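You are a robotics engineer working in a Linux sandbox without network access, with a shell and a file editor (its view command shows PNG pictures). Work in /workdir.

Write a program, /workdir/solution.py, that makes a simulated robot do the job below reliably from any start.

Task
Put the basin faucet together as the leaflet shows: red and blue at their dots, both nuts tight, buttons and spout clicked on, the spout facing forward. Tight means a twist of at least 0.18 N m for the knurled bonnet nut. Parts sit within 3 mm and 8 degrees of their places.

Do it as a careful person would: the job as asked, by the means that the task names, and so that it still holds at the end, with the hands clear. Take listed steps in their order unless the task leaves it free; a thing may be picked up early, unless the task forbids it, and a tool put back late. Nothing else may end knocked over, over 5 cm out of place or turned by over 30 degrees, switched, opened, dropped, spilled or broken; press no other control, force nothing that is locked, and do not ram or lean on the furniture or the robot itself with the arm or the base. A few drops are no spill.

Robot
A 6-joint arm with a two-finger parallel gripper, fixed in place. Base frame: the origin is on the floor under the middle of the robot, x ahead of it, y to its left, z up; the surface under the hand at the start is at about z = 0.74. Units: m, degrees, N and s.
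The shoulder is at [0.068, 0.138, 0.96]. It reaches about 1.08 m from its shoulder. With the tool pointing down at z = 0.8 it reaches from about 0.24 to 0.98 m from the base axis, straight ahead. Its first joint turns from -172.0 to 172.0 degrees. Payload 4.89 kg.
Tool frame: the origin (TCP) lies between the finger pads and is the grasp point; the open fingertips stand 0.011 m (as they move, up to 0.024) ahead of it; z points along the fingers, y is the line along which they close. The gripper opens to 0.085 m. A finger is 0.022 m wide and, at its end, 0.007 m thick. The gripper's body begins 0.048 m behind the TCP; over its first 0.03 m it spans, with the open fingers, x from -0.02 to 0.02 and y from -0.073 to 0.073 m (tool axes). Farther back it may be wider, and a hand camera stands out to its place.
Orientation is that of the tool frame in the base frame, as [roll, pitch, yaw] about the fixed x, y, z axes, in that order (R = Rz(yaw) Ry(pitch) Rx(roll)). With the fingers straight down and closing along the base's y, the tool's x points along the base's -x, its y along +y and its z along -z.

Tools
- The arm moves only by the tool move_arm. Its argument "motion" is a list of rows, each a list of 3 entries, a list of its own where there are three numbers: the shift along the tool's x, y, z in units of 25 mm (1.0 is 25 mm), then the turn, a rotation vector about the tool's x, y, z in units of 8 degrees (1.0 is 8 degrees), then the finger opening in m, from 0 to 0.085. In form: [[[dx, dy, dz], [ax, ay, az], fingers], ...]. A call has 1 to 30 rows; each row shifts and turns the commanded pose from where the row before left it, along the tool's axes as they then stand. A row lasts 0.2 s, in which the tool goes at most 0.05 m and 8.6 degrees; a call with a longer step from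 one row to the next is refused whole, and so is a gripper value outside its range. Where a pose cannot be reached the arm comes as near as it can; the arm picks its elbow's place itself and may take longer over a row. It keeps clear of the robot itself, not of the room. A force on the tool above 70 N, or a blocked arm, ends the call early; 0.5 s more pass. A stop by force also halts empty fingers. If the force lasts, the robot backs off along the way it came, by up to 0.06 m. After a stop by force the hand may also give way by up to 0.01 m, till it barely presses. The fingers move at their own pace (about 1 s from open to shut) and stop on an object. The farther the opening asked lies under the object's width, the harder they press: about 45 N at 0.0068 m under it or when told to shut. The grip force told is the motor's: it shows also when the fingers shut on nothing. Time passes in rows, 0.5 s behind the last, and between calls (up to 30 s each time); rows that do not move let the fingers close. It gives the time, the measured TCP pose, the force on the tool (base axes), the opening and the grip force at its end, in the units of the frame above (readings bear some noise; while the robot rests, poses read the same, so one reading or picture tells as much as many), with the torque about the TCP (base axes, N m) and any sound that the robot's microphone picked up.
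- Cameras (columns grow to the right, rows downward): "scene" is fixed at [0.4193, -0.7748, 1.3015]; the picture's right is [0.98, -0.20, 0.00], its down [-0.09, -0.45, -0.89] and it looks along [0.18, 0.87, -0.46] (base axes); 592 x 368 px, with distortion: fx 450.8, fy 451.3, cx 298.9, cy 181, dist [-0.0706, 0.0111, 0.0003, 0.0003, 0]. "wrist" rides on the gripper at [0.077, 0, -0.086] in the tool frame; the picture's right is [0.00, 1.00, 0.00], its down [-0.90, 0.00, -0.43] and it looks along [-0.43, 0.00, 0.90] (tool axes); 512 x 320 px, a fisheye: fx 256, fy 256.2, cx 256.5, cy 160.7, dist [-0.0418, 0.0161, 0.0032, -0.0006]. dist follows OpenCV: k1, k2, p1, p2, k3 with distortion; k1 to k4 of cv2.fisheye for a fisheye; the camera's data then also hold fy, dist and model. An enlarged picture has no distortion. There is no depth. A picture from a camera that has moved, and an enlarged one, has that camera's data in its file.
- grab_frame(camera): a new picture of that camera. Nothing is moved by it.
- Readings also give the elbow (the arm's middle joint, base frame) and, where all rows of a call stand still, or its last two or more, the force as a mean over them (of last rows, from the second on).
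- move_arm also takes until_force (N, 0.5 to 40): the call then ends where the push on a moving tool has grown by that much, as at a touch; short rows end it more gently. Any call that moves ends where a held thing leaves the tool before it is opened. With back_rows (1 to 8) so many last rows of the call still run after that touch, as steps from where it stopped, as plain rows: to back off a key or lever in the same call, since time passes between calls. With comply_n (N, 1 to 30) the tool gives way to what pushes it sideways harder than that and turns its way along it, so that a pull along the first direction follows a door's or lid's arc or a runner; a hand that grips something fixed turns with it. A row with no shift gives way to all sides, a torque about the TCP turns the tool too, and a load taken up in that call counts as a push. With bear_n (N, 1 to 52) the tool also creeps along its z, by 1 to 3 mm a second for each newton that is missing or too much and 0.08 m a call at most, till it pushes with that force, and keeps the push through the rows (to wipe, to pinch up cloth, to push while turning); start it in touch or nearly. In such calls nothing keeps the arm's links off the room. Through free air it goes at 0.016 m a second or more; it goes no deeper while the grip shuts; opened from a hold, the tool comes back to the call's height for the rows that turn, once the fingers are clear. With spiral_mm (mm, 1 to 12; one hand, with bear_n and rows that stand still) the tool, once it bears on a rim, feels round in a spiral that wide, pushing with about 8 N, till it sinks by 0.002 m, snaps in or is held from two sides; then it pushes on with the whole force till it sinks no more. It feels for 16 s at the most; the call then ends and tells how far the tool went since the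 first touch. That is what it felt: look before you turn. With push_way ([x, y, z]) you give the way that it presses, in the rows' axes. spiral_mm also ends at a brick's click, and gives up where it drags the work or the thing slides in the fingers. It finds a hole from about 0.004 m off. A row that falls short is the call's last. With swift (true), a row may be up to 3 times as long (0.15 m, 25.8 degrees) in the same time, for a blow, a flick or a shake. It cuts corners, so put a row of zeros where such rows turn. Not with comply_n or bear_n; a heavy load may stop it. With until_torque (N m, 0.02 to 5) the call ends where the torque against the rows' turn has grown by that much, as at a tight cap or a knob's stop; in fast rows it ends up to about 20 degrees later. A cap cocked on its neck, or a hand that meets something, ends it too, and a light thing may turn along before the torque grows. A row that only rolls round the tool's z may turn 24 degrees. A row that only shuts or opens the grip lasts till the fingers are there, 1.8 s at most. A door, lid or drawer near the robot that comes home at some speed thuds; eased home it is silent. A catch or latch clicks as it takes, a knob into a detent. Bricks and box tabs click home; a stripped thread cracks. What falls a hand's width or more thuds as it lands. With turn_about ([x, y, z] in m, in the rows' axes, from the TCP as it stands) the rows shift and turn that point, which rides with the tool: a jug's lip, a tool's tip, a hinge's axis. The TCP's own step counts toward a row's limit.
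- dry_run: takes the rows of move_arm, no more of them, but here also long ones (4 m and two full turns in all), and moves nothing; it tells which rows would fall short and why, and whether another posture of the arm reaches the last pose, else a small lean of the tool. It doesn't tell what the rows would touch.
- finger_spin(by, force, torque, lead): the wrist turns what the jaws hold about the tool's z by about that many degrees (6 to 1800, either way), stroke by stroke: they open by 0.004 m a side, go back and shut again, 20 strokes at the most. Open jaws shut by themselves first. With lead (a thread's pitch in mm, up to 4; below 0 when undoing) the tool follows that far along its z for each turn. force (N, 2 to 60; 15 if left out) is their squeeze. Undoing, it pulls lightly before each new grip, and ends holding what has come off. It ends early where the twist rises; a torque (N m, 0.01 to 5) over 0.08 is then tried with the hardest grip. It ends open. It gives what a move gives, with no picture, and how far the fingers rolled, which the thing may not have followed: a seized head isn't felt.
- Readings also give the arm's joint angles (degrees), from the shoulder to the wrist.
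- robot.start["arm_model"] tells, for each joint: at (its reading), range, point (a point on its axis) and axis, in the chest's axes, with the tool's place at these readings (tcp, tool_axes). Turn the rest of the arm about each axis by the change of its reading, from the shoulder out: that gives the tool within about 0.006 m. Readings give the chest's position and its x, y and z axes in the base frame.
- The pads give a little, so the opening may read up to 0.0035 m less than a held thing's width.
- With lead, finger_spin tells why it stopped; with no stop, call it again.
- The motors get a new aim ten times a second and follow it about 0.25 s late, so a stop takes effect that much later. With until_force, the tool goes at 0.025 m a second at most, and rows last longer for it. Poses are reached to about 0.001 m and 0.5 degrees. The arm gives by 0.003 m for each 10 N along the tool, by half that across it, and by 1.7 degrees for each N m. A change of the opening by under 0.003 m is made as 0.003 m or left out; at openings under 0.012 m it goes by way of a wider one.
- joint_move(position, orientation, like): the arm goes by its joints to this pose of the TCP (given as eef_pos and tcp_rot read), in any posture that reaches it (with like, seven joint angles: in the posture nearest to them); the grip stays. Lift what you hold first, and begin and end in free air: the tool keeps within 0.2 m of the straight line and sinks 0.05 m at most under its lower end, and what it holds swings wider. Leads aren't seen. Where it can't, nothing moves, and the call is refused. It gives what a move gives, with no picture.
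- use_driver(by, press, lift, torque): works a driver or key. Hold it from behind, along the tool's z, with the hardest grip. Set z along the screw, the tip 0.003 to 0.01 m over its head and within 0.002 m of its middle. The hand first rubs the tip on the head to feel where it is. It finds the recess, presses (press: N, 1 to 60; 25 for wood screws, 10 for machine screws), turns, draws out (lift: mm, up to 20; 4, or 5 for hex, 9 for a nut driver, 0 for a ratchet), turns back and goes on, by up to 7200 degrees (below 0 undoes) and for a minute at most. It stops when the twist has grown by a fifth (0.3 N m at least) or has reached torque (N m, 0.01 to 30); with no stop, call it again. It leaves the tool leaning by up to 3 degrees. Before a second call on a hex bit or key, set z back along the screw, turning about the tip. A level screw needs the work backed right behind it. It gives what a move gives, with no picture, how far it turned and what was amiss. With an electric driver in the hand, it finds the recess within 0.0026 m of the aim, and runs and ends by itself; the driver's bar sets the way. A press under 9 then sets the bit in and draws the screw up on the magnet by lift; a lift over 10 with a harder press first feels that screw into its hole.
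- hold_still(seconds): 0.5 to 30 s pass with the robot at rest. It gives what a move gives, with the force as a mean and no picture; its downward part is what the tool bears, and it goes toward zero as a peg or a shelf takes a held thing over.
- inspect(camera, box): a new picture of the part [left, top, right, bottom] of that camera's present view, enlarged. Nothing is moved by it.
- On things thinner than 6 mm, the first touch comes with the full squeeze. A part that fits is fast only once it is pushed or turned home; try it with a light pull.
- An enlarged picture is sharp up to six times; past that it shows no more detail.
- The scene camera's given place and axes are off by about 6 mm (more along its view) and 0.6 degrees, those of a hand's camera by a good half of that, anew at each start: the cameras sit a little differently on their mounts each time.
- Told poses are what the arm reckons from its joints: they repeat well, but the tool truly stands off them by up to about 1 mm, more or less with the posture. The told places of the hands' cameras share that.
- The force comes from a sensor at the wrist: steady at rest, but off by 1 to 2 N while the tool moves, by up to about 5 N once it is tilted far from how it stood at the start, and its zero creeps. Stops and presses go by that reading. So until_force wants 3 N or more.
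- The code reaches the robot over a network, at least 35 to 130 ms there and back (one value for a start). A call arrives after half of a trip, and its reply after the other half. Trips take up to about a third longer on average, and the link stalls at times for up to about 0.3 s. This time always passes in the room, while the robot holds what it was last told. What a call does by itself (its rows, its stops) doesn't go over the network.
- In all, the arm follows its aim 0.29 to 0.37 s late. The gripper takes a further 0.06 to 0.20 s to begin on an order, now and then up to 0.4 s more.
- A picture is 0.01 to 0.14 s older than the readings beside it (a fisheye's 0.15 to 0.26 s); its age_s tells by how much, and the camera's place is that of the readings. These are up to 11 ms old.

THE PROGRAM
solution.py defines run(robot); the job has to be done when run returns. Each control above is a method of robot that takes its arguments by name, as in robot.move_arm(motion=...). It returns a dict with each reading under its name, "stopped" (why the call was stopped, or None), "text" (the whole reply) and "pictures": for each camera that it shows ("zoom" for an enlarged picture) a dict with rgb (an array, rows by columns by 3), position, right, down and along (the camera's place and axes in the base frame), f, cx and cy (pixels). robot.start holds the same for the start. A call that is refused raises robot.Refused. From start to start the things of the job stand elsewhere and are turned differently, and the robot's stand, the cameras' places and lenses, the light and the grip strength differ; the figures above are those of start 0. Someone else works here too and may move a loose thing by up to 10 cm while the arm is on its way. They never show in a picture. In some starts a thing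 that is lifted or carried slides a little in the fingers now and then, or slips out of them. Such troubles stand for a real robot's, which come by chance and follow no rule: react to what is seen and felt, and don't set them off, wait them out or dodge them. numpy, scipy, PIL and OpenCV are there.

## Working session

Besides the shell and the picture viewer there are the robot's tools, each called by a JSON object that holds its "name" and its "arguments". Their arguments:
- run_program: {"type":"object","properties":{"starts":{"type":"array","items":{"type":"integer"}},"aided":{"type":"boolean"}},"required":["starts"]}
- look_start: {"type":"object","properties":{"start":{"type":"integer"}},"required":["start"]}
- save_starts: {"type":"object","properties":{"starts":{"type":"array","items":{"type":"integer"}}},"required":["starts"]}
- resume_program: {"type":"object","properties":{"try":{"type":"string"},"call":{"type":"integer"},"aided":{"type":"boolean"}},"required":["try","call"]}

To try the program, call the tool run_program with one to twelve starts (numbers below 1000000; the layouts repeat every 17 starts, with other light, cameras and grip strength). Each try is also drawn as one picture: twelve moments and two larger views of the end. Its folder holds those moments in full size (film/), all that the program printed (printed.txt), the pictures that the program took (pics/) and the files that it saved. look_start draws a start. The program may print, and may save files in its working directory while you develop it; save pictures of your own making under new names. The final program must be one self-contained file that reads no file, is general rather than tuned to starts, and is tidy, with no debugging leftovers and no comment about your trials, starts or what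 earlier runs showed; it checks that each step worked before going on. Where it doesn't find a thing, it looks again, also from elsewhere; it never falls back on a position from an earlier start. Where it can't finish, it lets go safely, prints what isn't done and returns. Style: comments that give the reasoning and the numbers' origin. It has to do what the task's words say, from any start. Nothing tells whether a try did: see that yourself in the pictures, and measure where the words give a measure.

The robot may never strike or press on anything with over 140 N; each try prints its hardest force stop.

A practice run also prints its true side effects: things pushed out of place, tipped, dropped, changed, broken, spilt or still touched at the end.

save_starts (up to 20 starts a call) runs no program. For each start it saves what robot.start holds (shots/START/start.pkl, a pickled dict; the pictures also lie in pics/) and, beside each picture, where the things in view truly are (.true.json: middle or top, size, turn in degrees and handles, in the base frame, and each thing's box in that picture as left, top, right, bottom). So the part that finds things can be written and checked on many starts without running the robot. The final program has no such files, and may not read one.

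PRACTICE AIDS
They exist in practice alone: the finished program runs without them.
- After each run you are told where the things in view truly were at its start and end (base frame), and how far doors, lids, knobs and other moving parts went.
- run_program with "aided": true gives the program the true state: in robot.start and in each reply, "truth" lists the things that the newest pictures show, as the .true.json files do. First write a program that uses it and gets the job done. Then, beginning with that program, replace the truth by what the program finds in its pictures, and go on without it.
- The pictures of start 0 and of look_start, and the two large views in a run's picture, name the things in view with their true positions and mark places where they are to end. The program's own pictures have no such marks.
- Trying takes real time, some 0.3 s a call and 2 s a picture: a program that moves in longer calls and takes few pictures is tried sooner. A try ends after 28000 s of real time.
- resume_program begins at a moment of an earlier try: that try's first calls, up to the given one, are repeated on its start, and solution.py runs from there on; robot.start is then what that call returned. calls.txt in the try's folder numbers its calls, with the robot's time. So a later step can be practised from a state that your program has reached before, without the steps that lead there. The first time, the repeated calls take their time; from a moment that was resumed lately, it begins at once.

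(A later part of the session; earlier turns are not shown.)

View /workdir/tmp/m.png

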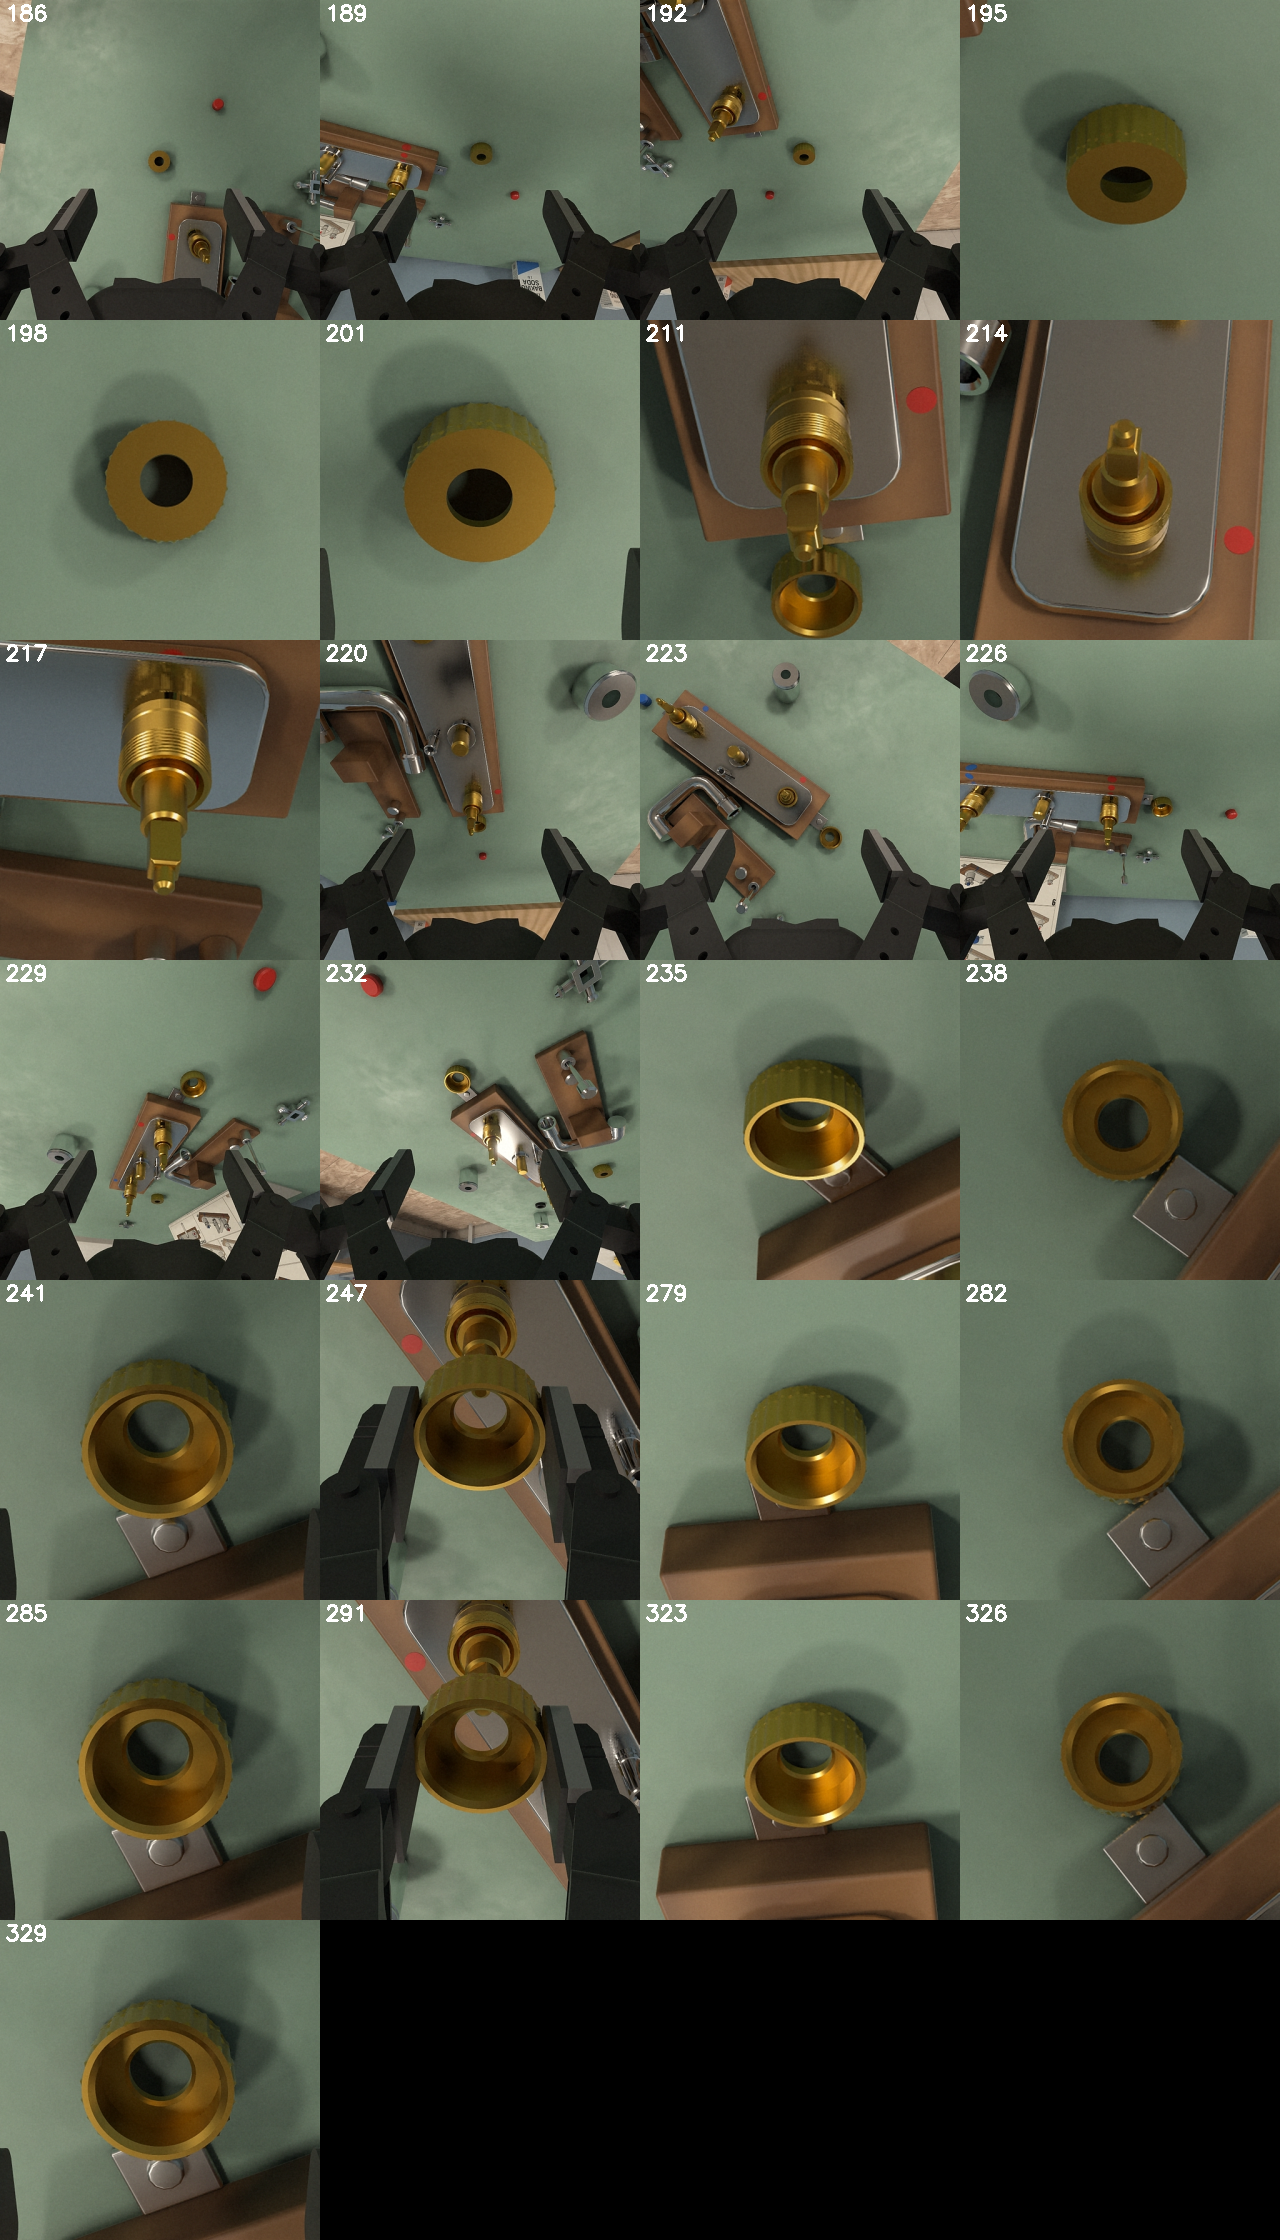

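```bash
cd /workdir && ls src && wc -l src/*.py && sed -n 1,420p solution.py
```

```text
a_geometry.py
b_things.py
build.py
c_vision.py
d_search.py
e_arm.py
f_world.py
g_scout.py
h_hands.py
i_job.py
   278 src/a_geometry.py
   151 src/b_things.py
     3 src/build.py
   229 src/c_vision.py
   320 src/d_search.py
   204 src/e_arm.py
    98 src/f_world.py
   239 src/g_scout.py
   320 src/h_hands.py
   334 src/i_job.py
  2176 total
"""Assemble the basin faucet of the leaflet with one arm and its hand camera.

Every thing is modelled by a few cylinders and boxes. The models are fitted to
pictures to find the things, to see how a part lies in the fingers and to check
that it sits; the same models keep the hand clear of what it must not touch.

Poses are 4 x 4 matrices in the robot's base frame, in metres. The sizes of the
things are in millimetres, measured in enlarged pictures and with the gripper.
"""
import contextlib
import functools
import itertools
from collections import namedtuple

import cv2
import numpy as np
from scipy.spatial import cKDTree
from scipy.spatial.transform import Rotation

MM = 0.001
TABLE = 0.74  # height of the work surface, as the task gives it
X, Y, Z = np.eye(3)


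class Setback(Exception):
    """A step went wrong in a way that a fresh look and another try may mend."""


# ---------------------------------------------------------------- geometry

def unit(v):
    return v / (np.linalg.norm(v, axis=-1, keepdims=True) + 1e-12)


def pose(rotation=np.eye(3), position=(0, 0, 0)):
    matrix = np.eye(4)
    matrix[:3, :3], matrix[:3, 3] = rotation, position
    return matrix


def shift(vector):
    return pose(position=vector)


def twist(motion):
    """The pose for six numbers: a shift, then a rotation vector in radians."""
    return pose(cv2.Rodrigues(np.array(motion[3:], float))[0], motion[:3])


def turn(axis, degrees):
    return twist(np.r_[0, 0, 0, axis * np.radians(degrees)])


def about(point, motion):
    """A turn carried out about a point instead of the origin."""
    return shift(point) @ motion @ shift(-point)


def untwist(matrix):
    return np.r_[matrix[:3, 3], Rotation.from_matrix(matrix[:3, :3]).as_rotvec()]


def inverse(matrix):
    return pose(matrix[:3, :3].T, -matrix[:3, :3].T @ matrix[:3, 3])


def carry(matrix, points):
    return points @ matrix[:3, :3].T + matrix[:3, 3]


def angle(a, b):
    return np.degrees(np.arccos(np.clip(unit(a) @ unit(b), -1, 1)))


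def heading(vector):
    return np.degrees(np.arctan2(vector[1], vector[0]))


def skew_of(place, seat, period):
    """By how many degrees a pose is turned about z from a seat, for a thing that repeats with that period."""
    return period and (heading(place[:3, 0]) - heading(seat[:3, 0]) + period / 2) % period - period / 2


def height_of(place):
    """How many mm a point or a pose lies over the table."""
    return ((place[2, 3] if place.ndim == 2 else place[2]) - TABLE) / MM


def axes_along(z):
    """Right-handed axes whose third is z."""
    x = unit(np.cross(Y if abs(z[1]) < 0.9 else X, z))
    return np.column_stack([x, np.cross(z, x), z])


def spaced(low, high, step):
    """Evenly spread values at most step apart that keep off both ends."""
    count = max(1, int(np.ceil((high - low) / step)))
    return low + (np.arange(count) + 0.5) * (high - low) / count


def circle(radius, step):
    """Unit vectors round the z axis, about step apart on a circle of that radius."""
    turns = spaced(0, 2 * np.pi, min(step / radius, np.pi / 4))
    return np.column_stack([np.cos(turns), np.sin(turns), 0 * turns])


# ------------------------------------------------------------------ solids

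# What a pixel may show, as bits. Chrome counts as grey where it mirrors the
# ceiling or the walls; elsewhere it takes on the colour of the table.
GREEN, GREY, WOOD, BRASS, RED, BLUE, BLACK = (1 << bit for bit in range(7))

# radii is None for a box, else the radius at the lower and the upper end; rims
# tells which ends show an edge; bore is the radius of a hole along the axis.
Solid = namedtuple("Solid", "frame half paint radii rims bore")


def bar(start, end, radius, paint, taper=0, rims=(0, 1), bore=0):
    """A cylinder, or with taper a cone that widens by so much, between two points."""
    start, end = np.array(start) * MM, np.array(end) * MM
    frame = pose(axes_along(unit(end - start)), (start + end) / 2)
    radii = np.array([radius, radius + taper]) * MM
    half = [radii.mean(), radii.mean(), np.linalg.norm(end - start) / 2]
    return Solid(frame, half, paint, radii, rims, bore * MM)


def drum(radius, low, high, paint, at=(0, 0), **details):
    return bar((*at, low), (*at, high), radius, paint, **details)


def box(xs, ys, zs, paint, rims=(0, 1)):
    low, high = np.sort([xs, ys, zs]).T * MM
    return Solid(shift((low + high) / 2), (high - low) / 2, paint, None, rims, 0)


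def creases(solid, step):
    """Yield points on a solid's sharp edges, and the edges' directions there."""
    for end in solid.rims:
        height = Z * solid.half[2] * (2 * end - 1)
        if solid.radii is not None:
            for radius in filter(None, (solid.radii[end], solid.bore)):
                out = circle(radius, step)
                yield out * radius + height, np.cross(Z, out)
            continue
        for axis, side in itertools.product((0, 1), (-1, 1)):
            way, out = np.eye(3)[axis], np.eye(3)[1 - axis] * side
            along = spaced(-solid.half[axis], solid.half[axis], step)[:, None]
            yield along * way + out * solid.half + height, 0 * along + way
    if solid.radii is None and len(solid.rims) == 2:
        along = spaced(-solid.half[2], solid.half[2], step)[:, None]
        for corner in itertools.product((-1, 1), (-1, 1), (0,)):
            yield along * Z + solid.half * corner, 0 * along + Z


def skin(solid, step=3 * MM):
    """Points all over a solid's surface."""
    ticks = [np.linspace(-h, h, int(2 * h / step) + 2) for h in solid.half]
    grid = np.stack(np.meshgrid(*ticks), -1).reshape(-1, 3)
    grid = grid[np.isclose(abs(grid), solid.half).any(1)]
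    if solid.radii is not None:
        radius = np.interp(grid[:, 2], ticks[2][[0, -1]], solid.radii)
        reach = np.hypot(grid[:, 0], grid[:, 1]) + 1e-9
        side = np.isclose(abs(grid[:, :2]), solid.half[0]).any(1)
        grid[:, :2] *= np.where(side | (reach > radius), radius / reach, 1)[:, None]
    return carry(solid.frame, grid)


class Shape:
    """A union of solids in its own frame; grain is the spacing of its samples."""

    def __init__(self, solids, grain=1.5):
        self.solids, self.grain = solids, grain * MM
        self.axes = np.array([s.frame[:3, :3] for s in solids])
        self.centres = np.array([s.frame[:3, 3] for s in solids])
        self.half = np.array([s.half for s in solids])
        self.round = np.array([s.radii is not None for s in solids])
        self.paint = np.array([s.paint for s in solids])
        self.bore = np.array([s.bore for s in solids])
        signs = np.array(list(itertools.product((-1, 1), repeat=3)))
        self.corners = np.vstack([carry(s.frame, signs * s.half) for s in solids])
        self.middle = (self.corners.min(0) + self.corners.max(0)) / 2
        self.radius = np.linalg.norm(self.corners - self.middle, axis=1).max()

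    def skin(self):
        return np.vstack([skin(s) for s in self.solids])

    def creases(self):
        return [(carry(s.frame, points), ways @ s.frame[:3, :3].T)
                for s in self.solids for points, ways in creases(s, self.grain)]

    def edges(self, eye):
        """Points and directions of the creases and of the outline as seen from eye."""
        found = list(self.creases)
        for solid in self.solids:
            if solid.radii is None:
                continue
            x, y, z = carry(inverse(solid.frame), eye)
            slope = np.diff(solid.radii)[0] / (2 * solid.half[2])
            # The outline of a cone is where its tangent plane holds the eye.
            cosine = (solid.half[0] + slope * z) / np.hypot(x, y)
            if abs(cosine) >= 1:
                continue
            along = spaced(-solid.half[2], solid.half[2], self.grain)[:, None]
            for side in np.arctan2(y, x) + np.arccos(cosine) * np.array([-1, 1]):
                out = np.array([np.cos(side), np.sin(side), 0])
                way = Z + slope * out
                found.append((carry(solid.frame, out * solid.half[0] + along * way),
                              0 * along + solid.frame[:3, :3] @ unit(way)))
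        return found

    def distance(self, points):
        """How far each point lies outside the shape (inside: below zero)."""
        local = abs((points - self.centres[:, None]) @ self.axes)
        flat = local[self.round]
        flat[..., 0], flat[..., 1] = np.hypot(flat[..., 0], flat[..., 1]), 0
        local[self.round] = flat
        over = local - self.half[:, None]
        outside = np.linalg.norm(np.maximum(over, 0), axis=-1)
        return (outside + np.minimum(over.max(-1), 0)).min(0)

    def cast(self, eye, rays, grow=0.0):
        """How far each ray goes till it meets the grown shape (inf: never), and which solid."""
        start = (eye - self.centres[:, None]) @ self.axes
        way = rays @ self.axes + 1e-12
        half = np.maximum(self.half[:, None] + grow, 1e-5)
        middle, spread = -start / way, half / abs(way)
        # For a cylinder one circle takes the place of the two pairs of side planes.
        o, d = start[self.round, :, :2], way[self.round, :, :2]
        speed = (d * d).sum(-1, keepdims=True)
        nearest = -(o * d).sum(-1, keepdims=True) / speed
        room = half[self.round, :, :1] ** 2 - ((o + nearest * d) ** 2).sum(-1, keepdims=True)
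        middle[self.round, :, :2] = nearest
        spread[self.round, :, :2] = np.sign(room) * np.sqrt(abs(room) / speed)
        enter, leave = (middle - spread).max(-1), (middle + spread).min(-1)
        depth = np.where((enter < leave) & (enter > 0), enter, np.inf)
        return depth.min(0), depth.argmin(0)

    def surface(self, points, solid):
        """The normals at points on these solids, and whether each lies in a bore."""
        local = np.einsum("ni,nij->nj", points - self.centres[solid], self.axes[solid])
        face = (abs(local) - self.half[solid]).argmax(1)
        reach = np.hypot(local[:, 0], local[:, 1])
        normals = np.eye(3)[face] * np.sign(local)
        side = self.round[solid] & (reach > self.half[solid, 0] - 1e-6)
        normals[side] = unit(local[side] * [1, 1, 0])
        return np.einsum("nij,nj->ni", self.axes[solid], normals), reach < self.bore[solid]


class Body(namedtuple("Body", "shape pose")):
    """A shape at a place."""

    def at(self, place):
        return Body(self.shape, place)

    def middle(self):
        return carry(self.pose, self.shape.middle)

    def skin(self):
        return carry(self.pose, self.shape.skin)

    def distance(self, points):
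        return self.shape.distance(carry(inverse(self.pose), points))

    def cast(self, eye, rays, grow=0.0):
        return self.shape.cast(carry(inverse(self.pose), eye), rays @ self.pose[:3, :3], grow)


def first_hit(bodies, eye, rays, grow):
    """How far each ray goes till it meets one of the bodies."""
    depth = np.full(len(rays), np.inf)
    for body in bodies:
        aside = np.linalg.norm(np.cross(body.middle() - eye, rays), axis=1)
        near = aside < body.shape.radius + grow
        if near.any():
            depth[near] = np.minimum(depth[near], body.cast(eye, rays[near], grow)[0])
    return depth


# -------------------------------------------------------------- the things
# Each part has its origin in the middle of its foot and z along its axis.

# A line in a part on which both pads can bear, the part's width across it, the
# closing directions round that line in degrees, and a cost if it is a poor hold.
Hold = namedtuple("Hold", "start end width spins cost")
ALL_ROUND, SQUARE_ON = np.arange(0, 360, 15), np.arange(0, 360, 90)


class Part(Shape):
    """A piece of the kit.

    mark is the paint by which it is first noticed and the size of that patch;
    period is the turn about z after which it is the same again (0: it is round);
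    fingertips is their height on it in the working grip, from above on the first hold.
    """

    def __init__(self, solids, mark, period, holds, fingertips, grain=1):
        super().__init__(solids, grain)
        self.mark, self.size, self.period, self.fingertips = mark[0], mark[1] * MM, period, fingertips * MM
        self.holds = holds


def hold_along(start, end, width, spins=ALL_ROUND, cost=0):
    return Hold(np.array(start) * MM, np.array(end) * MM, width * MM, spins, cost)


def upright_hold(low, high, *details):
    return hold_along(low * Z, high * Z, *details)


def bevelled(radius, low, high, bevel, paint, rims=(0, 1), at=(0, 0), bore=0, underbore=0):
    """A cylinder whose upper edge is cut off at 45 degrees, with the holes in its top and its foot."""
    return [drum(radius, low, high - bevel, paint, at, rims=rims, bore=underbore),
            drum(radius, high - bevel, high, paint, at, taper=-bevel, rims=(1,), bore=bore)]


def cartridge(colour):
    """A body with a coloured band, a neck, a square stem for the handle and a pin for the button."""
    solids = [drum(9.9, 0, 4.3, 0, rims=(0,)), drum(9.9, 4.3, 16.2, colour), drum(9.9, 16.2, 20.7, BRASS, rims=(1,)),
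              *bevelled(7, 20.7, 37.1, 1.3, BRASS), box((-4.4, 4.4), (-4.4, 4.4), (37.1, 52.3), BRASS),
              *bevelled(2.9, 52.3, 60, 1.5, BRASS)]
    return Part(solids, (BRASS, 16), 90, [upright_hold(38, 52, 8.8, SQUARE_ON, 0.5), upright_hold(1, 20, 19.8)], 39)


def handle():
    """A square hub with a square hole and four arms that end in knobs."""
    solids = [box((-10.3, 10.3), (-10.3, 10.3), (0, 15.4), GREY)._replace(bore=5.5 * MM),
              box((-5, 5), (-5, 5), (14, 15.4), 0, rims=(1,))]
    for way in (X, Y, -X, -Y):
        a, b, c, d, e = (reach * way + 8 * Z for reach in (10, 20.3, 23, 25.5, 28.4))
        solids += [bar(a, b, 3.6, GREY, rims=()), bar(b, c, 3.4, GREY, taper=2.1, rims=()),
                   bar(c, d, 5.5, GREY), bar(d, e, 5.5, GREY, taper=-3, rims=(1,))]
    # Friction also holds it 12 degrees askew, which is more than half the gap between the wrist's stops.
    askew = np.r_[SQUARE_ON - 12, SQUARE_ON + 12]
    holds = [upright_hold(5.5, 10.5, 56.8, SQUARE_ON), upright_hold(5.5, 10.5, 56.6, askew, 0.5)]
    return Part(solids, (GREY, 40), 90, holds, 2)


def spout():
    """A tube that rises from its socket, runs 98 mm along x and turns down to the nozzle."""
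    quarter = np.linspace(0, np.pi / 2, 5)
    line = ([(0, 0, 26.8)] + [(25.7 - 25.7 * np.cos(a), 0, 61.5 + 25.7 * np.sin(a)) for a in quarter]
            + [(82.1 + 15.7 * np.sin(a), 0, 71.5 + 15.7 * np.cos(a)) for a in quarter] + [(97.8, 0, 55.3)])
    solids = [*bevelled(14.8, 0, 26.8, 3.2, GREY, underbore=11.6), drum(12.1, 43.7, 55.3, GREY, at=(97.8, 0)),
              *(bar(a, b, 11.3, GREY, rims=()) for a, b in zip(line, line[1:]))]
    holds = [upright_hold(31, 66, 22.6, (0, 180)), upright_hold(31, 66, 22.6),
             hold_along((23, 0, 87.2), (84, 0, 87.2), 22.6)]
    return Part(solids, (GREY, 23), 360, holds, 36, grain=2)


# The base has x from the left socket to the right one and its front at -y.
SOCKETS = ((-100, 0), (100, 0))
DOTS = ((-100, -38), (100, -38))
POST, GUIDE = (0, -6), (0, 27)
PLATE = 30  # the top of its chrome plate


def base():
    solids = [box((-150, 150), (-44.5, 44.5), (0, 20), WOOD, rims=()),
              box((-128, 128), (-30, 36), (20, PLATE), GREY, rims=()),
              box((-172, 172), (-11, 11), (0, 6), 0, rims=()),
              drum(16, 30, 34, 0, at=POST, rims=()), *bevelled(9, 34, 60, 2, BRASS, at=POST, rims=(1,)),
              drum(6.7, 30, 53.6, 0, at=GUIDE, rims=(1,))]
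    for socket, dot in zip(SOCKETS, DOTS):
        solids += [*bevelled(14.3, 30, 54.4, 0.9, BRASS, rims=(), at=socket, bore=12),
                   drum(4.6, 20, 21, RED | BLUE, at=dot, rims=(1,))]
    return Shape(solids, grain=1)


BASE = base()
HOLDER = (-83.5, 0)  # where the lift rod stands on the spout rest
REST = Shape([box((-94.6, 94.6), (-29.8, 29.8), (0, 11.5), WOOD),
              box((27.8, 57), (-21.8, 21.8), (11.5, 55.2), WOOD, rims=(1,)),
              drum(8.1, 11.5, 32, GREY, at=HOLDER, rims=(1,)), drum(9.1, 11.5, 29.5, GREY, at=(-55.5, 0), rims=(1,))],
             grain=3)
DECKS = {BASE: PLATE * MM, REST: 11.5 * MM}  # how high a part lies that has fallen on these
CARTRIDGE = {colour: cartridge(colour) for colour in (RED, BLUE)}
BUTTON = {colour: Part(bevelled(9, 0, 10.8, 2.1, colour), (colour, 18), 0, [upright_hold(0, 8.7, 18)], 2)
          for colour in (RED, BLUE)}
NUT = Part([drum(17.7, 0, 12, BRASS, rims=(0,), bore=14.5), drum(17.7, 12, 15.4, BRASS, rims=(1,), bore=7.6)],
           (BRASS, 36), 0, [upright_hold(0, 15.4, 36.4)], 3, grain=1.5)
COVER = Part(bevelled(21.9, 0, 40.2, 2, GREY, bore=7.7, underbore=19.5), (GREY, 40), 0,
             [upright_hold(0, 38, 43.7)], 22, grain=1.5)
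HANDLE = handle()
SEAL = Part([drum(15.5, 0, 8, BLACK, bore=9.5)], (BLACK, 30), 0, [upright_hold(0, 8, 31)], 1.5)
SPOUT = spout()
SPAN = np.array([0.049, 0, 0.087])  # the middle of the spout's level run
SPOUT_ENDS = np.array([[0, 0, 0.02], [0.098, 0, 0.06]])
ROD = Part([drum(2, 0, 65.5, GREY, rims=(0,)), drum(4.9, 65.5, 67.5, GREY, taper=2, rims=(0,)),
            *bevelled(6.9, 67.5, 81.5, 2.2, GREY)], (GREY, 14), 0, [upright_hold(67.5, 79, 13.7)], 64)

# These parts have much the same outline both ways up; the rim of a small hole tells their ends apart.
TELLTALES = {part: Shape([drum(radius, height - 0.1, height, 0, rims=(1,))], grain=0.5) for part, radius, height
             in ((NUT, 7.6, 15.4), (COVER, 7.7, 40.2), (BUTTON[RED], 3.3, 0), (BUTTON[BLUE], 3.3, 0))}

# Large things come first: once found, they explain patches that small ones might be taken for.
KIT = {"spout": SPOUT, "lift rod": ROD, "hot cover": COVER, "cold cover": COVER, "hot nut": NUT, "cold nut": NUT,
       "hot cartridge": CARTRIDGE[RED], "cold cartridge": CARTRIDGE[BLUE], "hot button": BUTTON[RED],
       "cold button": BUTTON[BLUE], "seal": SEAL, "hot handle": HANDLE, "cold handle": HANDLE}


def squeezed_seal(closing):
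    """The seal as it looks between pads that close along this direction: 24 mm wide, but as long as before."""
    return Shape([drum(12, 0, 8, BLACK, at=side * np.cross(closing, Z)[:2], bore=6) for side in (-3.5, 3.5)])


PADS = Shape([box((-10.6, 10.6), (side * 42.5, side * 44.2), (-25.7, 11.7), 0) for side in (-1, 1)], grain=1)


def fingertip(width):
    """How far the fingertips stand ahead of the TCP; they swing on links 57 mm long."""
    return 0.011 + 0.94 * (np.sqrt(0.0571 ** 2 - (width / 2 - 0.0049) ** 2) - 0.043)


@functools.lru_cache
def gripper(width):
    """The gripper in the tool frame: two wedge-shaped fingers, knuckles, links, palm, coupling, camera and wrist."""
    half, tip = width / 2 / MM, fingertip(width) / MM
    span = max(half + 31, 64)
```

```bash
cd /workdir && cat src/c_vision.py src/d_search.py
```

```text
# ------------------------------------------------------------------ vision

# Where each paint lies in the plane of log(red / green) and log(blue / green),
# counted from the table's own colour so that the light's cast drops out. Light
# and shade stretch each paint from a point to a line.
PAINT_LINES = {GREEN: ((-0.15, 0.02), (0.02, 0)), GREY: ((0.02, 0.21), (0.25, 0.02)),
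               WOOD: ((0.38, -0.1), (0.56, -0.4)), BRASS: ((0.22, -0.45), (0.5, -1.4)),
               RED: ((0.95, 0), (1.5, 0)), BLUE: ((-0.2, 0.45), (-0.6, 0.66))}


def tones(rgb, blur):
    """Log brightness and the two log colour ratios of each pixel."""
    logs = np.log(cv2.GaussianBlur(rgb.astype(np.float32), (0, 0), blur) + 4)
    return np.dstack([logs.mean(2), logs[..., 0] - logs[..., 1], logs[..., 2] - logs[..., 1]])


def table_colour(pictures):
    """The colour ratios of the table: the most common among the greenish pixels."""
    ratios = np.vstack([tones(p["rgb"], 1)[::4, ::4, 1:].reshape(-1, 2) for p in pictures])
    ratios = ratios[(ratios < -0.04).all(1)]
    colour = np.median(ratios, 0)
    for _ in range(4):
        colour = ratios[np.linalg.norm(ratios - colour, axis=1) < 0.06].mean(0)
    return colour


def camera_pose(picture):
    axes = np.column_stack([picture[key] for key in ("right", "down", "along")])
    return pose(Rotation.from_matrix(axes).as_matrix(), picture["position"])


class Lens:
    """What the pictures of the hand camera share: its error of mounting and its colour cast."""

    def __init__(self, green):
        self.mount, self.green = np.eye(4), green


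class View:
    """An enlarged picture, which is a plain pinhole picture, with the hand that shows in it."""

    def __init__(self, picture, lens, tool, width):
        self.told, self.lens = camera_pose(picture), lens
        self.f, self.centre = picture["f"], np.array([picture["cx"], picture["cy"]])
        self.size = np.array(picture["rgb"].shape[1::-1])
        self.hand = Body(Shape(gripper(round(width + 0.002, 3)).solids[:-2]), tool)
        # Chrome often differs from the table in colour alone, so colour counts double.
        self.tones = tones(picture["rgb"], 0.8) * np.float32([1, 2, 2])
        smooth = tones(picture["rgb"], 1.1)
        ratios, gaps = smooth[..., 1:] - np.float32(lens.green), []
        for a, b in np.float32(list(PAINT_LINES.values())):
            share = np.clip((ratios - a) @ (b - a) / ((b - a) @ (b - a)), 0, 1)
            gaps.append(np.linalg.norm(ratios - a - share[..., None] * (b - a), axis=2))
        self.paint = np.uint8(list(PAINT_LINES))[np.argmin(gaps, 0)]
        # Black rubber is about a third as bright as the table; what is tinged green may be mere shadow.
        green = self.paint == GREEN
        level = np.median(smooth[green, 0] if green.any() else smooth[..., 0])
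        self.paint[(self.paint & (GREEN | GREY) > 0) & (smooth[..., 0] < level - 0.55 - 0.15 * green)] |= BLACK
        coarse = np.stack(np.meshgrid(*(spaced(0, size, 6) for size in self.size)), -1)
        depth = self.hand.cast(self.eye, self.rays(coarse.reshape(-1, 2)), 1.5 * MM)[0]
        hidden = np.uint8(np.isfinite(depth)).reshape(coarse.shape[:2])
        self.paint[cv2.resize(hidden, self.size, interpolation=cv2.INTER_NEAREST) > 0] = 0

    @property
    def pose(self):
        return self.told @ self.lens.mount

    @property
    def eye(self):
        return self.pose[:3, 3]

    def pixels(self, points):
        local = carry(inverse(self.pose), points)
        return self.centre + self.f * local[..., :2] / np.maximum(local[..., 2:], 1e-3)

    def rays(self, pixels):
        return unit(np.c_[(pixels - self.centre) / self.f, np.ones(len(pixels))]) @ self.pose[:3, :3].T

    def within(self, pixels):
        return ((pixels >= 1) & (pixels <= self.size - 2)).all(-1)

    def shows(self, points, others):
        """Which points lie in the picture, clear of the hand and of the other bodies."""
        rays = points - self.eye
        depth = first_hit([self.hand, *others], self.eye, unit(rays), 1 * MM)
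        return self.within(self.pixels(points)) & (depth > np.linalg.norm(rays, axis=1) - 2 * MM)

    def paint_at(self, points):
        """The paint bits that the picture shows at these points; 0 outside it or behind the hand."""
        pixels = self.pixels(points)
        column, row = np.moveaxis(np.clip(pixels + 0.5, 0, self.size - 1).astype(int), -1, 0)
        return self.paint[row, column] * self.within(pixels)


def paint_template(view, body, others):
    """Points on a body and on the table round it, with the paints that they should show."""
    eye, middle, shape = view.eye, body.middle(), body.shape
    step = max(shape.grain, shape.radius / 40)
    ticks = spaced(-shape.radius - 4 * step, shape.radius + 4 * step, step)
    grid = np.stack(np.meshgrid(ticks, ticks, [0]), -1).reshape(-1, 3)
    rays = unit(middle + grid @ axes_along(unit(middle - eye)).T - eye)
    depth, solid = body.cast(eye, rays)
    hit = np.isfinite(depth)
    points = eye + rays[hit] * depth[hit, None]
    normals, hollow = shape.surface(carry(inverse(body.pose), points), solid[hit])
    normals = normals @ body.pose[:3, :3].T
    mirrored = rays[hit, 2] - 2 * (rays[hit] * normals).sum(1) * normals[:, 2]
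    paints = shape.paint[solid[hit]]
    telling = (paints > 0) & ~hollow & ((paints != GREY) | (mirrored > 0.2)) & view.shows(points, others)
    gap = cv2.distanceTransform(np.uint8(~hit).reshape(len(ticks), -1), cv2.DIST_L2, 3).ravel()
    rim = rays[(gap > 1.5) & (gap < 3.5)]
    rim = eye + rim[np.isinf(first_hit(others, eye, rim, 2 * MM))] * np.linalg.norm(middle - eye)
    return np.vstack([points[telling], rim]), np.r_[paints[telling], np.full(len(rim), GREEN)]


def paint_match(views, body, others, shifts=np.zeros((1, 3))):
    """How well the colours fit the body, from 0 to 1, for each of these shifts of it.

    Every paint of the body has to fit, however little there is of it, and so has
    the table round it: the result is the geometric mean over them. A paint that
    can't be seen at all counts against the body, unseen table doesn't.
    """
    groups = [GREEN, *sorted(set(body.shape.paint) - {0})]
    good, count = np.ones((len(groups), len(shifts))), np.full((len(groups), len(shifts)), 4.0)
    good[0] = 4
    for view in views:
        points, paints = paint_template(view, body, others)
        for index, paint in enumerate(groups):
            some = points[paints == paint]
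            seen = view.paint_at(some[::len(some) // 80 + 1, None] + shifts)
            weight = len(some) / max(1, len(seen))
            count[index] += weight * (seen > 0).sum(0)
            good[index] += weight * (seen & paint > 0).sum(0)
    return np.exp(np.log(good / count).mean(0))


def edge_samples(view, body, others, reach):
    """The body's visible edges and the steps of tone that the picture shows across them.

    Returns the points, the direction across each, and for each a row of offsets
    up to reach with the strength (0 to 1) of a step at that offset.
    """
    eye = view.eye
    found = body.shape.edges(carry(inverse(body.pose), eye))
    points = carry(body.pose, np.vstack([points for points, _ in found]))
    ways = np.vstack([ways for _, ways in found]) @ body.pose[:3, :3].T
    rays, depth = unit(points - eye), np.linalg.norm(points - eye, axis=1)
    across = np.cross(ways, rays)
    keep = ((np.linalg.norm(across, axis=1) > 0.3) & view.shows(points, others)
            & (body.cast(eye, rays, -0.4 * MM)[0] > depth - 1 * MM))
    points, ways, across = points[keep], ways[keep], unit(across[keep])
    if not keep.any():
        return points, across, np.zeros((0, 1)), np.zeros((0, 1))
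    step = max(depth.mean() / view.f, reach / 14)
    offsets = np.arange(-round(reach / step) - 2, round(reach / step) + 3) * step
    # Three rows side by side along the edge: steps that run another way wash out.
    profile = 0
    for along in (-0.7 * MM, 0, 0.7 * MM):
        row = (points + along * ways)[:, None] + offsets[:, None] * across[:, None]
        profile += cv2.remap(view.tones, np.float32(view.pixels(row)), None, cv2.INTER_LINEAR,
                             borderMode=cv2.BORDER_REPLICATE) / 3
    rise = np.linalg.norm(profile[:, 2:] - profile[:, :-2], axis=2)
    left, peak, right = rise[:, :-2], rise[:, 1:-1], rise[:, 2:]
    summit = (peak > left) & (peak >= right)
    between = summit * (left - right) / np.minimum(2 * (left - 2 * peak + right), -1e-6)
    # A step of 0.08, some four times the grain of a poor picture, counts half.
    return points, across, offsets[2:-2] + between * step, summit * peak ** 2 / (peak ** 2 + 0.08 ** 2)


def edge_match(views, body, others):
    """The share of the body's visible edges that the pictures bear out."""
    support = [[]]
    for view in views:
        _, _, offsets, strength = edge_samples(view, body, others, 1.5 * MM)
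        spread = np.hypot(0.3 * MM, 0.7 * np.linalg.norm(body.middle() - view.eye) / view.f)
        support.append((strength * np.exp(-0.5 * (offsets / spread) ** 2)).max(1))
    return np.concatenate(support).sum() / (sum(map(len, support)) + 10)


def freedom(shifts, turns, axes=np.eye(3)):
    """The ways in which a fit may move a body: how far (mm, degrees) along and about these axes."""
    scales = np.r_[np.multiply(shifts, MM), np.radians(turns)]
    return (np.kron(np.eye(2), axes) * scales)[:, scales > 0]


ON_TABLE = freedom((5, 5, 0), (0, 0, 10))
ANY_WAY = freedom((5, 5, 5), (10, 10, 10))


def fit(views, body, others, free, reach, mount_free=np.zeros((6, 0))):
    """Move the body, by about reach at most, till its edges lie on those of the pictures.

    Chrome and threads show many false edges. So each point is drawn to all steps
    near it, the less the farther they are, and that nearness narrows round by round.
    With mount_free the camera's mounting is fitted too, on the body and on the
    open pads: only things at two distances tell a tilt of it from a shift.
    """
    if not views:
        return body
    lens = views[0].lens
    last = np.hypot(0.15 * MM, 0.6 * np.mean([np.linalg.norm(body.middle() - v.eye) / v.f for v in views]))
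    total = np.zeros(free.shape[1] + mount_free.shape[1])
    for spreads in np.geomspace(max(reach / 2, last), last, 16).reshape(4, 4):
        middle, rows = body.middle(), []
        pads = [(view, Body(PADS, view.hand.pose)) for view in views[:3] if mount_free.size]
        for view, subject in [(view, body) for view in views] + pads:
            points, across, offsets, strength = edge_samples(view, subject, others, 2.5 * spreads[0])
            moved = np.c_[across, np.cross(points - middle, across)] @ free * (subject is body)
            local, normal = carry(inverse(view.pose), points), across @ view.pose[:3, :3]
            slopes = np.c_[moved, -np.c_[normal, np.cross(local, normal)] @ mount_free]
            rows.append((slopes, offsets, strength))
        change = 0 * total
        for spread in spreads:
            # The points' errors are far from independent, so each counts a tenth
            # against the wish to move no farther than free suggests.
            matrix, vector = np.eye(len(total)), -total
            for slopes, offsets, strength in rows:
                pull = strength * np.exp(-0.5 * ((offsets - (slopes @ change)[:, None]) / spread) ** 2)
                pull *= 0.1 / spread ** 2 / (pull.sum(1, keepdims=True) + 0.2)
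                matrix += slopes.T * pull.sum(1) @ slopes
                vector = vector + slopes.T @ (pull * offsets).sum(1)
            change = np.linalg.solve(matrix, vector)
        total += change
        own, mount = np.split(change, [free.shape[1]])
        body = body.at(about(middle, twist(free @ own)) @ body.pose)
        lens.mount = lens.mount @ twist(mount_free @ mount)
    return body


# ------------------------------------------------------------ finding things

CELL = 4 * MM  # the maps of the table have cells this wide


def square(centre, reach, step=CELL):
    """A level grid of points round a centre, as rows by columns by 3."""
    ticks = np.arange(-round(reach / step), round(reach / step) + 1) * step
    return centre + np.stack(np.meshgrid(ticks, ticks, [0]), -1)[:, :, 0]


def disc(diameter):
    cells = int(diameter / CELL) | 1
    return cv2.getStructuringElement(cv2.MORPH_ELLIPSE, (cells, cells))


def paint_share(views, points, paint):
    """For each point, the share of the views that show this paint there."""
    seen = np.array([view.paint_at(points) for view in views])
    return np.float32((seen & paint > 0).sum(0) / ((seen > 0).sum(0) + 0.5))


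def footprint(bodies, grid, margin):
    """Which cells of a grid lie under the bodies, or within margin of that."""
    mask = np.zeros(grid.shape[:2], np.uint8)
    for body in bodies:
        for solid in body.shape.corners.reshape(-1, 8, 3):
            cells = (carry(body.pose, solid) - grid[0, 0])[:, :2] / CELL
            cv2.fillConvexPoly(mask, cv2.convexHull(np.int32(cells.round())), 1)
    return cv2.dilate(mask, disc(2 * margin)) > 0


def peaks(score, grid, apart, count):
    """The best points of a map that lie so far apart, down to a quarter of the very best."""
    score, found = score.copy(), []
    least = max(score.max() / 4, 0.02)
    while len(found) < count and score.max() > least:
        found.append(grid[np.unravel_index(score.argmax(), score.shape)])
        score[np.linalg.norm(grid - found[-1], axis=-1) < apart] = 0
    return found


def patches(views, grid, paint, size, allowed, count):
    """Where patches of a paint, about size across, lie on the grid's level."""
    share = paint_share(views, grid, paint) * allowed
    inner, outer = (cv2.GaussianBlur(share, (0, 0), factor * size / CELL) for factor in (0.3, 1))
    return peaks((inner - outer) * allowed, grid, 0.8 * size, count)


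def best_views(views, point, count=5):
    """The views that show a point, those that show it largest first."""
    showing = [view for view in views if view.paint_at(point)]
    return sorted(showing, key=lambda view: np.linalg.norm(point - view.eye) / view.f)[:count]


def best_shift(views, body, others, shifts):
    """The body at the shift where the colours fit best, and how well they do."""
    scores = paint_match(views, body, others, shifts)
    # The top is flat where colour can't tell, so take the middle of it.
    top = shifts[scores > 0.99 * scores.max()].mean(0)
    return scores.max(), body.at(shift(top) @ body.pose)


def resting(shape, attitude, point, floor=TABLE):
    """The shape in that attitude with its middle over a point and its lowest spot on the floor."""
    middle, lowest = carry(attitude, shape.middle), carry(attitude, shape.skin)[:, 2].min()
    return Body(shape, shift([point[0] - middle[0], point[1] - middle[1], floor - lowest]) @ attitude)


def floor_under(point, others):
    """The height on which a loose thing lies at this point: the table's, unless it fell on the base or the rest."""
    above = np.r_[point[:2], TABLE + 0.1]
    drop = first_hit([body for body in others if body.shape in DECKS], above, -Z[None], 0)[0]
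    return np.clip(above[2] - drop, TABLE, TABLE + PLATE * MM)


def search(views, shape, spots, attitudes, reach, others):
    """Try the attitudes at each spot and up to reach from it; the results, best first."""
    shifts = square(np.zeros(3), reach, max(reach / 10, 1.5 * MM)).reshape(-1, 3)
    bodies = [resting(shape, attitude, spot, floor_under(spot, others)) for spot in spots for attitude in attitudes]
    found = [best_shift(best_views(views, body.middle()), body, others, shifts) for body in bodies]
    return sorted(found, key=lambda result: -result[0])


def yaws(span, step):
    return [turn(Z, degrees) for degrees in np.arange(0, span, step)]


def quality(views, body, others):
    """How well the pictures bear a body out, by colours and edges together; 0 to 1.

    A pose that lies deeper in the table than a fit can err counts for less.
    """
    sunk = TABLE - body.skin()[::5, 2].min()
    likeness = np.sqrt(paint_match(views, body, others)[0] * edge_match(views, body, others))
    return likeness * np.interp(sunk / body.shape.grain, (1, 10), (1, 0))


# A thing that is where the model has it scores 0.5 to 0.9, and most look-alikes under 0.45. Wide
# views show small parts poorly, so there even a faint likeness is worth a closer look.
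FAINT, LIKELY, SURE = 0.31, 0.45, 0.6


def credible(part, seated=False):
    """The quality from which close views are believed: midway between that of the part and of its look-alikes.

    Shadows look like the seal, a level run alone like the spout, and what stands at a seat like what goes on it.
    """
    if seated:
        return {NUT: 0.6, SEAL: 0.65, SPOUT: 0.6, ROD: 0.7}.get(part, 0.53)
    return {SEAL: 0.65, SPOUT: 0.6}.get(part, LIKELY)


def best_of(results):
    """The best among pairs of a quality and a body."""
    return max(results, key=lambda result: result[0], default=(0, None))


def best_fit(views, guesses, others, free, reach):
    """Fit each guess; the quality and the body of the best."""
    fitted = [fit(views, guess, others, free, reach) for guess in guesses]
    return best_of((quality(views, body, others), body) for body in fitted)


def upright(body):
    return body.pose[2, 2] > np.cos(np.radians(12))


def refit(views, guesses, others, reach=3 * MM):
    """Like best_fit for guesses of one attitude; what rests on a floor is kept so unless it clearly leans."""
    if abs(guesses[0].skin()[:, 2].min() - floor_under(guesses[0].middle(), others)) > 0.3 * MM:
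        return best_fit(views, guesses, others, ANY_WAY, reach)
    level = best_fit(views, guesses, others, ON_TABLE, reach)
    if upright(level[1]) and not FAINT < level[0] < SURE:
        return level
    leaning = best_fit(views, [level[1]], others, ANY_WAY, reach)
    return leaning if leaning[0] > level[0] + 0.12 else level


def lying(part):
    """A part's attitudes on its side. A thin end dips to the table; the cartridge also balances on its body."""
    dips = (-3.9,) if part is ROD else (0, 10.5) if part in CARTRIDGE.values() else (0,)
    return [turn(Y, 90 + dip) for dip in dips]


def find_part(views, part, spots, others, fallen):
    """The quality and the body of the best fit of a small part at any of the spots."""
    groups = [] if part is ROD else [yaws(part.period or 1, 15)]
    if fallen:
        groups += [[yaw @ attitude @ turn(Z, 45) for yaw in yaws(360, 20)] for attitude in lying(part)]
        groups += [[turn(X, 180)]] * (part in TELLTALES)
    found = []
    for spot, attitudes in itertools.product(spots, groups):
        near = best_views(views, spot)
        guesses = search(near, part, [spot], attitudes, max(0.012, 0.8 * part.radius * fallen), others)
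        if guesses[0][0] > 0.25:
            # Colour tells little about the turn of a square stem, so the edges have to choose among several.
            score, body = refit(near, [body for _, body in guesses[:3:2] + guesses[1::3][:2]], others)
            # Two things can't be in one place: such a find is the part's twin, or a shadow on something.
            # Raised by 1 mm, a part is clear of what it merely rests on.
            shared = max((other.distance(body.skin()[::5] + MM * Z) < 0.5 * MM).mean() for other in others)
            found.append((score * np.interp(shared, (0.1, 0.5), (1, 0.3)), body))
    return best_of(found)


def find_on_plate(views, part, base, others):
    """Chrome shows on the chrome plate by its edges alone, so the part is fitted wherever it could stand there."""
    found = []
    for x, y, yaw in itertools.product(range(-128, 129, 8), range(-29, 36, 8), yaws(part.period or 1, 22.5)):
        guess = Body(part, base.pose @ shift(np.r_[x, y, PLATE] * MM) @ yaw)
        if min(other.distance(guess.skin()[::5]).min() for other in others) > -4 * MM:
            found.append(best_fit(best_views(views, guess.middle(), 3), [guess], others, ON_TABLE, 6 * MM))
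    return best_of(found)


def spun(body):
    return [body.at(body.pose @ yaw) for yaw in yaws(body.shape.period or 1, 15)]


def flipped(body):
    return body.at(body.pose @ about(body.shape.middle, turn(X, 180)))


def ends_swapped(views, body, others):
    """Whether the pictures have a part's telltale hole at the other end than the body has."""
    def evidence(twin):
        rim = Body(TELLTALES[body.shape], twin.pose)
        # Along the axis a hole that goes through shows from either end, so only slanting views count.
        slanting = [view for view in views if 20 < angle(view.eye - rim.middle(), rim.middle() - twin.middle()) < 70]
        level = freedom((5, 5, 0), (0, 0, 0), twin.pose[:3, :3])
        # A rim that is there scores over 0.7, mere reflections under 0.4; an unseen end ranks between.
        return max((edge_match([view], fit([view], rim, others, level, 1.5 * MM), others) for view in slanting),
                   default=0.55)
    return body.shape in TELLTALES and evidence(flipped(body)) > evidence(body)


def find_rest(views, table, others):
    spots = patches(views, table.grid + 0.012 * Z, WOOD, 0.08, table.top & ~footprint(others, table.grid, 0.01), 2)
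    guesses = search(views, REST, spots, yaws(360, 15), 0.06, others)
    return best_fit(views, [body for _, body in guesses[:3]], others, ON_TABLE, 0.01)


def base_guess(views, table):
    """The base, from two patches of brass on wood that lie as far apart as its sockets."""
    wood = cv2.blur(paint_share(views, table.grid + 0.02 * Z, WOOD), (25, 25)) > 0.1
    spots = patches(views, table.grid + 0.045 * Z, BRASS, 0.026, table.top & wood, 12)
    return best_of(result for left, right in itertools.permutations(spots, 2)
                   if abs(np.linalg.norm(right - left) - (SOCKETS[1][0] - SOCKETS[0][0]) * MM) < 0.02
                   for result in search(views, BASE, [(left + right) / 2],
                                        [turn(Z, heading(right - left) + more) for more in (-3, 0, 3)], 0.012, []))


def calibrate(views, base):
    """Fit the base together with the camera's mounting, which is off by about 3 mm and 0.3 degrees."""
    # The colours tell how far each view sees the base aside: what turns with the hand is the camera's share.
    slopes, asides = [], []
    for view in views:
        across = view.pose[:3, :2].T
        seen = best_shift([view], base, [], square(np.zeros(3), 0.015, MM).reshape(-1, 3)[:, :2] @ across)[1]
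        slopes.append(np.c_[across[:, :2], -np.eye(2)])
        asides.append(across @ (seen.middle() - base.middle()))
    own, mount = np.linalg.lstsq(np.vstack(slopes), np.concatenate(asides), rcond=None)[0].reshape(2, 2)
    base, views[0].lens.mount = base.at(shift([*own, 0]) @ base.pose), views[0].lens.mount @ shift([*mount, 0])
    for reach in (5 * MM, 3 * MM, 1.5 * MM):
        base = fit(views, base, [], ON_TABLE, reach, freedom((3, 3, 3), (0.4, 0.4, 0.4)))
    return base


def grey_streaks(views, points, others):
    """For each point of a lattice, the share of the views that show a narrow grey streak there."""
    grey, seen = np.zeros((2, *points.shape[:3]), np.float32)
    for view in views:
        # Grey areas much wider than the tube are the leaflet, the plate or a cover; they tell nothing.
        size = int(0.034 * view.f / np.linalg.norm(points.mean((0, 1, 2)) - view.eye)) | 1
        dull = np.float32((view.paint & GREY > 0) | (view.paint == 0))
        kernel = cv2.getStructuringElement(cv2.MORPH_ELLIPSE, (size + 8, size + 8))
        telling = (cv2.dilate(np.uint8(cv2.blur(dull, (size, size)) > 0.85), kernel) == 0) & (view.paint > 0)
        # The streak lies on the tube's upper side, some 5 mm over its axis.
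        pixels = np.float32(view.pixels(points + 5 * MM * Z)).reshape(-1, points.shape[2], 2)
        for total, layer in ((grey, dull * telling), (seen, np.float32(telling))):
            layer = cv2.GaussianBlur(layer, (0, 0), size / 10)
            total += cv2.remap(layer, pixels, None, cv2.INTER_LINEAR).reshape(total.shape)
    volume = grey / np.maximum(seen, 3)
    for body in others:
        near = np.linalg.norm(points - body.middle(), axis=-1) < body.shape.radius
        volume[near] *= body.distance(points[near]) > 5 * MM
    return volume


def spout_guesses(views, table, centre, others, count):
    """Poses of the spout, which may lie any way up, in which its tube runs through grey streaks."""
    points = square(np.r_[centre[:2], TABLE], 0.22) + np.arange(0, 0.14, CELL)[:, None, None, None] * Z
    # A streak that under a third of the views show counts against a pose; the table does so firmly.
    volume = grey_streaks(views, points, others) * table.at(table.top, points) - 0.3
    volume[:2] = -1
    stretches = [(s.frame, spaced(-s.half[2], s.half[2], 0.012)) for s in SPOUT.solids if s.half[2] > 3 * MM]
    axis = np.vstack([carry(frame, along[:, None] * Z) for frame, along in stretches] + [[0, 0, 0], [0.098, 0, 0.044]])
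    ways = np.vstack([0 * along[:, None] + frame[:3, 2] for frame, along in stretches] + [-Z, -Z])

    def score(rotations, places):
        cells = ((axis - SPAN) @ rotations.swapaxes(-1, -2) + places[..., None, :] - points[0, 0, 0]) / CELL
        column, row, level = np.moveaxis(np.clip(cells + 0.5, 0, np.array(volume.shape[::-1]) - 1).astype(int), -1, 0)
        # Upright stretches mirror the table and tell nothing; the two end faces show when they face up.
        rise = rotations[..., 2, :] @ ways.T
        weights = np.c_[1.05 - rise[:, :-2] ** 2, 2 * np.maximum(rise[:, -2:], 0)]
        afloat = np.maximum(level.min(-1) * CELL - 0.025, 0)
        return (weights * volume[level, row, column]).sum(-1) - 200 * afloat

    # Try many turns about the likeliest points, then let the best of them climb.
    spots = peaks(volume + 0.3, points, 0.012, 60)
    if not spots:
        return []
    random = np.random.default_rng(0)
    turns = Rotation.random(6000, random).as_matrix()
    rotations = np.vstack([turns[np.argsort(-score(turns, spot))[:10]] for spot in spots])
    places = np.repeat(spots, 10, axis=0)
    scores = score(rotations, places)
    for size in np.geomspace(1, 0.15, 200):
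        nudges = random.normal(0, size, (len(places), 6))
        tried = Rotation.from_rotvec(0.15 * nudges[:, :3]).as_matrix() @ rotations, places + 5 * MM * nudges[:, 3:]
        new = score(*tried)
        better = new > scores
        rotations[better], places[better], scores[better] = tried[0][better], tried[1][better], new[better]
    guesses = []
    for index in np.argsort(-scores):
        place = pose(rotations[index], places[index]) @ shift(-SPAN)
        if len(guesses) < count and all(abs(carry(place, axis) - carry(g.pose, axis)).max() > 0.012 for g in guesses):
            guesses.append(Body(SPOUT, place))
    return guesses


def ways_to_hang(spout, others):
    """Yield the poses with the same level run in which the spout rests, within 20 mm, on the table or on a thing."""
    for flip, swing in itertools.product((0, 180), range(0, 360, 10)):
        guess = spout.at(spout.pose @ about(SPAN, turn(Z, flip) @ turn(X, swing)))
        points = guess.skin()[::7]
        if abs(min(points[:, 2].min() - TABLE, *(2 * body.distance(points).min() for body in others))) < 0.02:
            yield guess


def find_spout(views, table, centre, others, tries):
    """The quality and the body of the best fit of the spout near a point.

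    Of a standing spout only the level run shows as a streak, so every way to hang the rest
    from that is fitted: for so many of the guesses, or till the result is sure or hopeless.
    """
    guesses = [fit(views, guess, others, ANY_WAY, 6 * MM) for guess in spout_guesses(views, table, centre, others, 10)]
    found = []
    for guess in sorted(guesses, key=lambda guess: -quality(views, guess, others))[:tries]:
        hung = ways_to_hang(guess, others)
        # The streak bends at its ends, so the run may be 20 degrees off; that takes two fits to mend.
        for _ in range(2):
            hung = [fit(views, body, others, ANY_WAY, 12 * MM) for body in hung]
            found.append(best_fit(views, [guess, *hung], others, ANY_WAY, 4 * MM))
            found.append(best_fit(views, [found[-1][1]], others, ANY_WAY, 4 * MM))
            if not FAINT < best_of(found)[0] < SURE:
                return best_of(found)
    return best_of(found)
```

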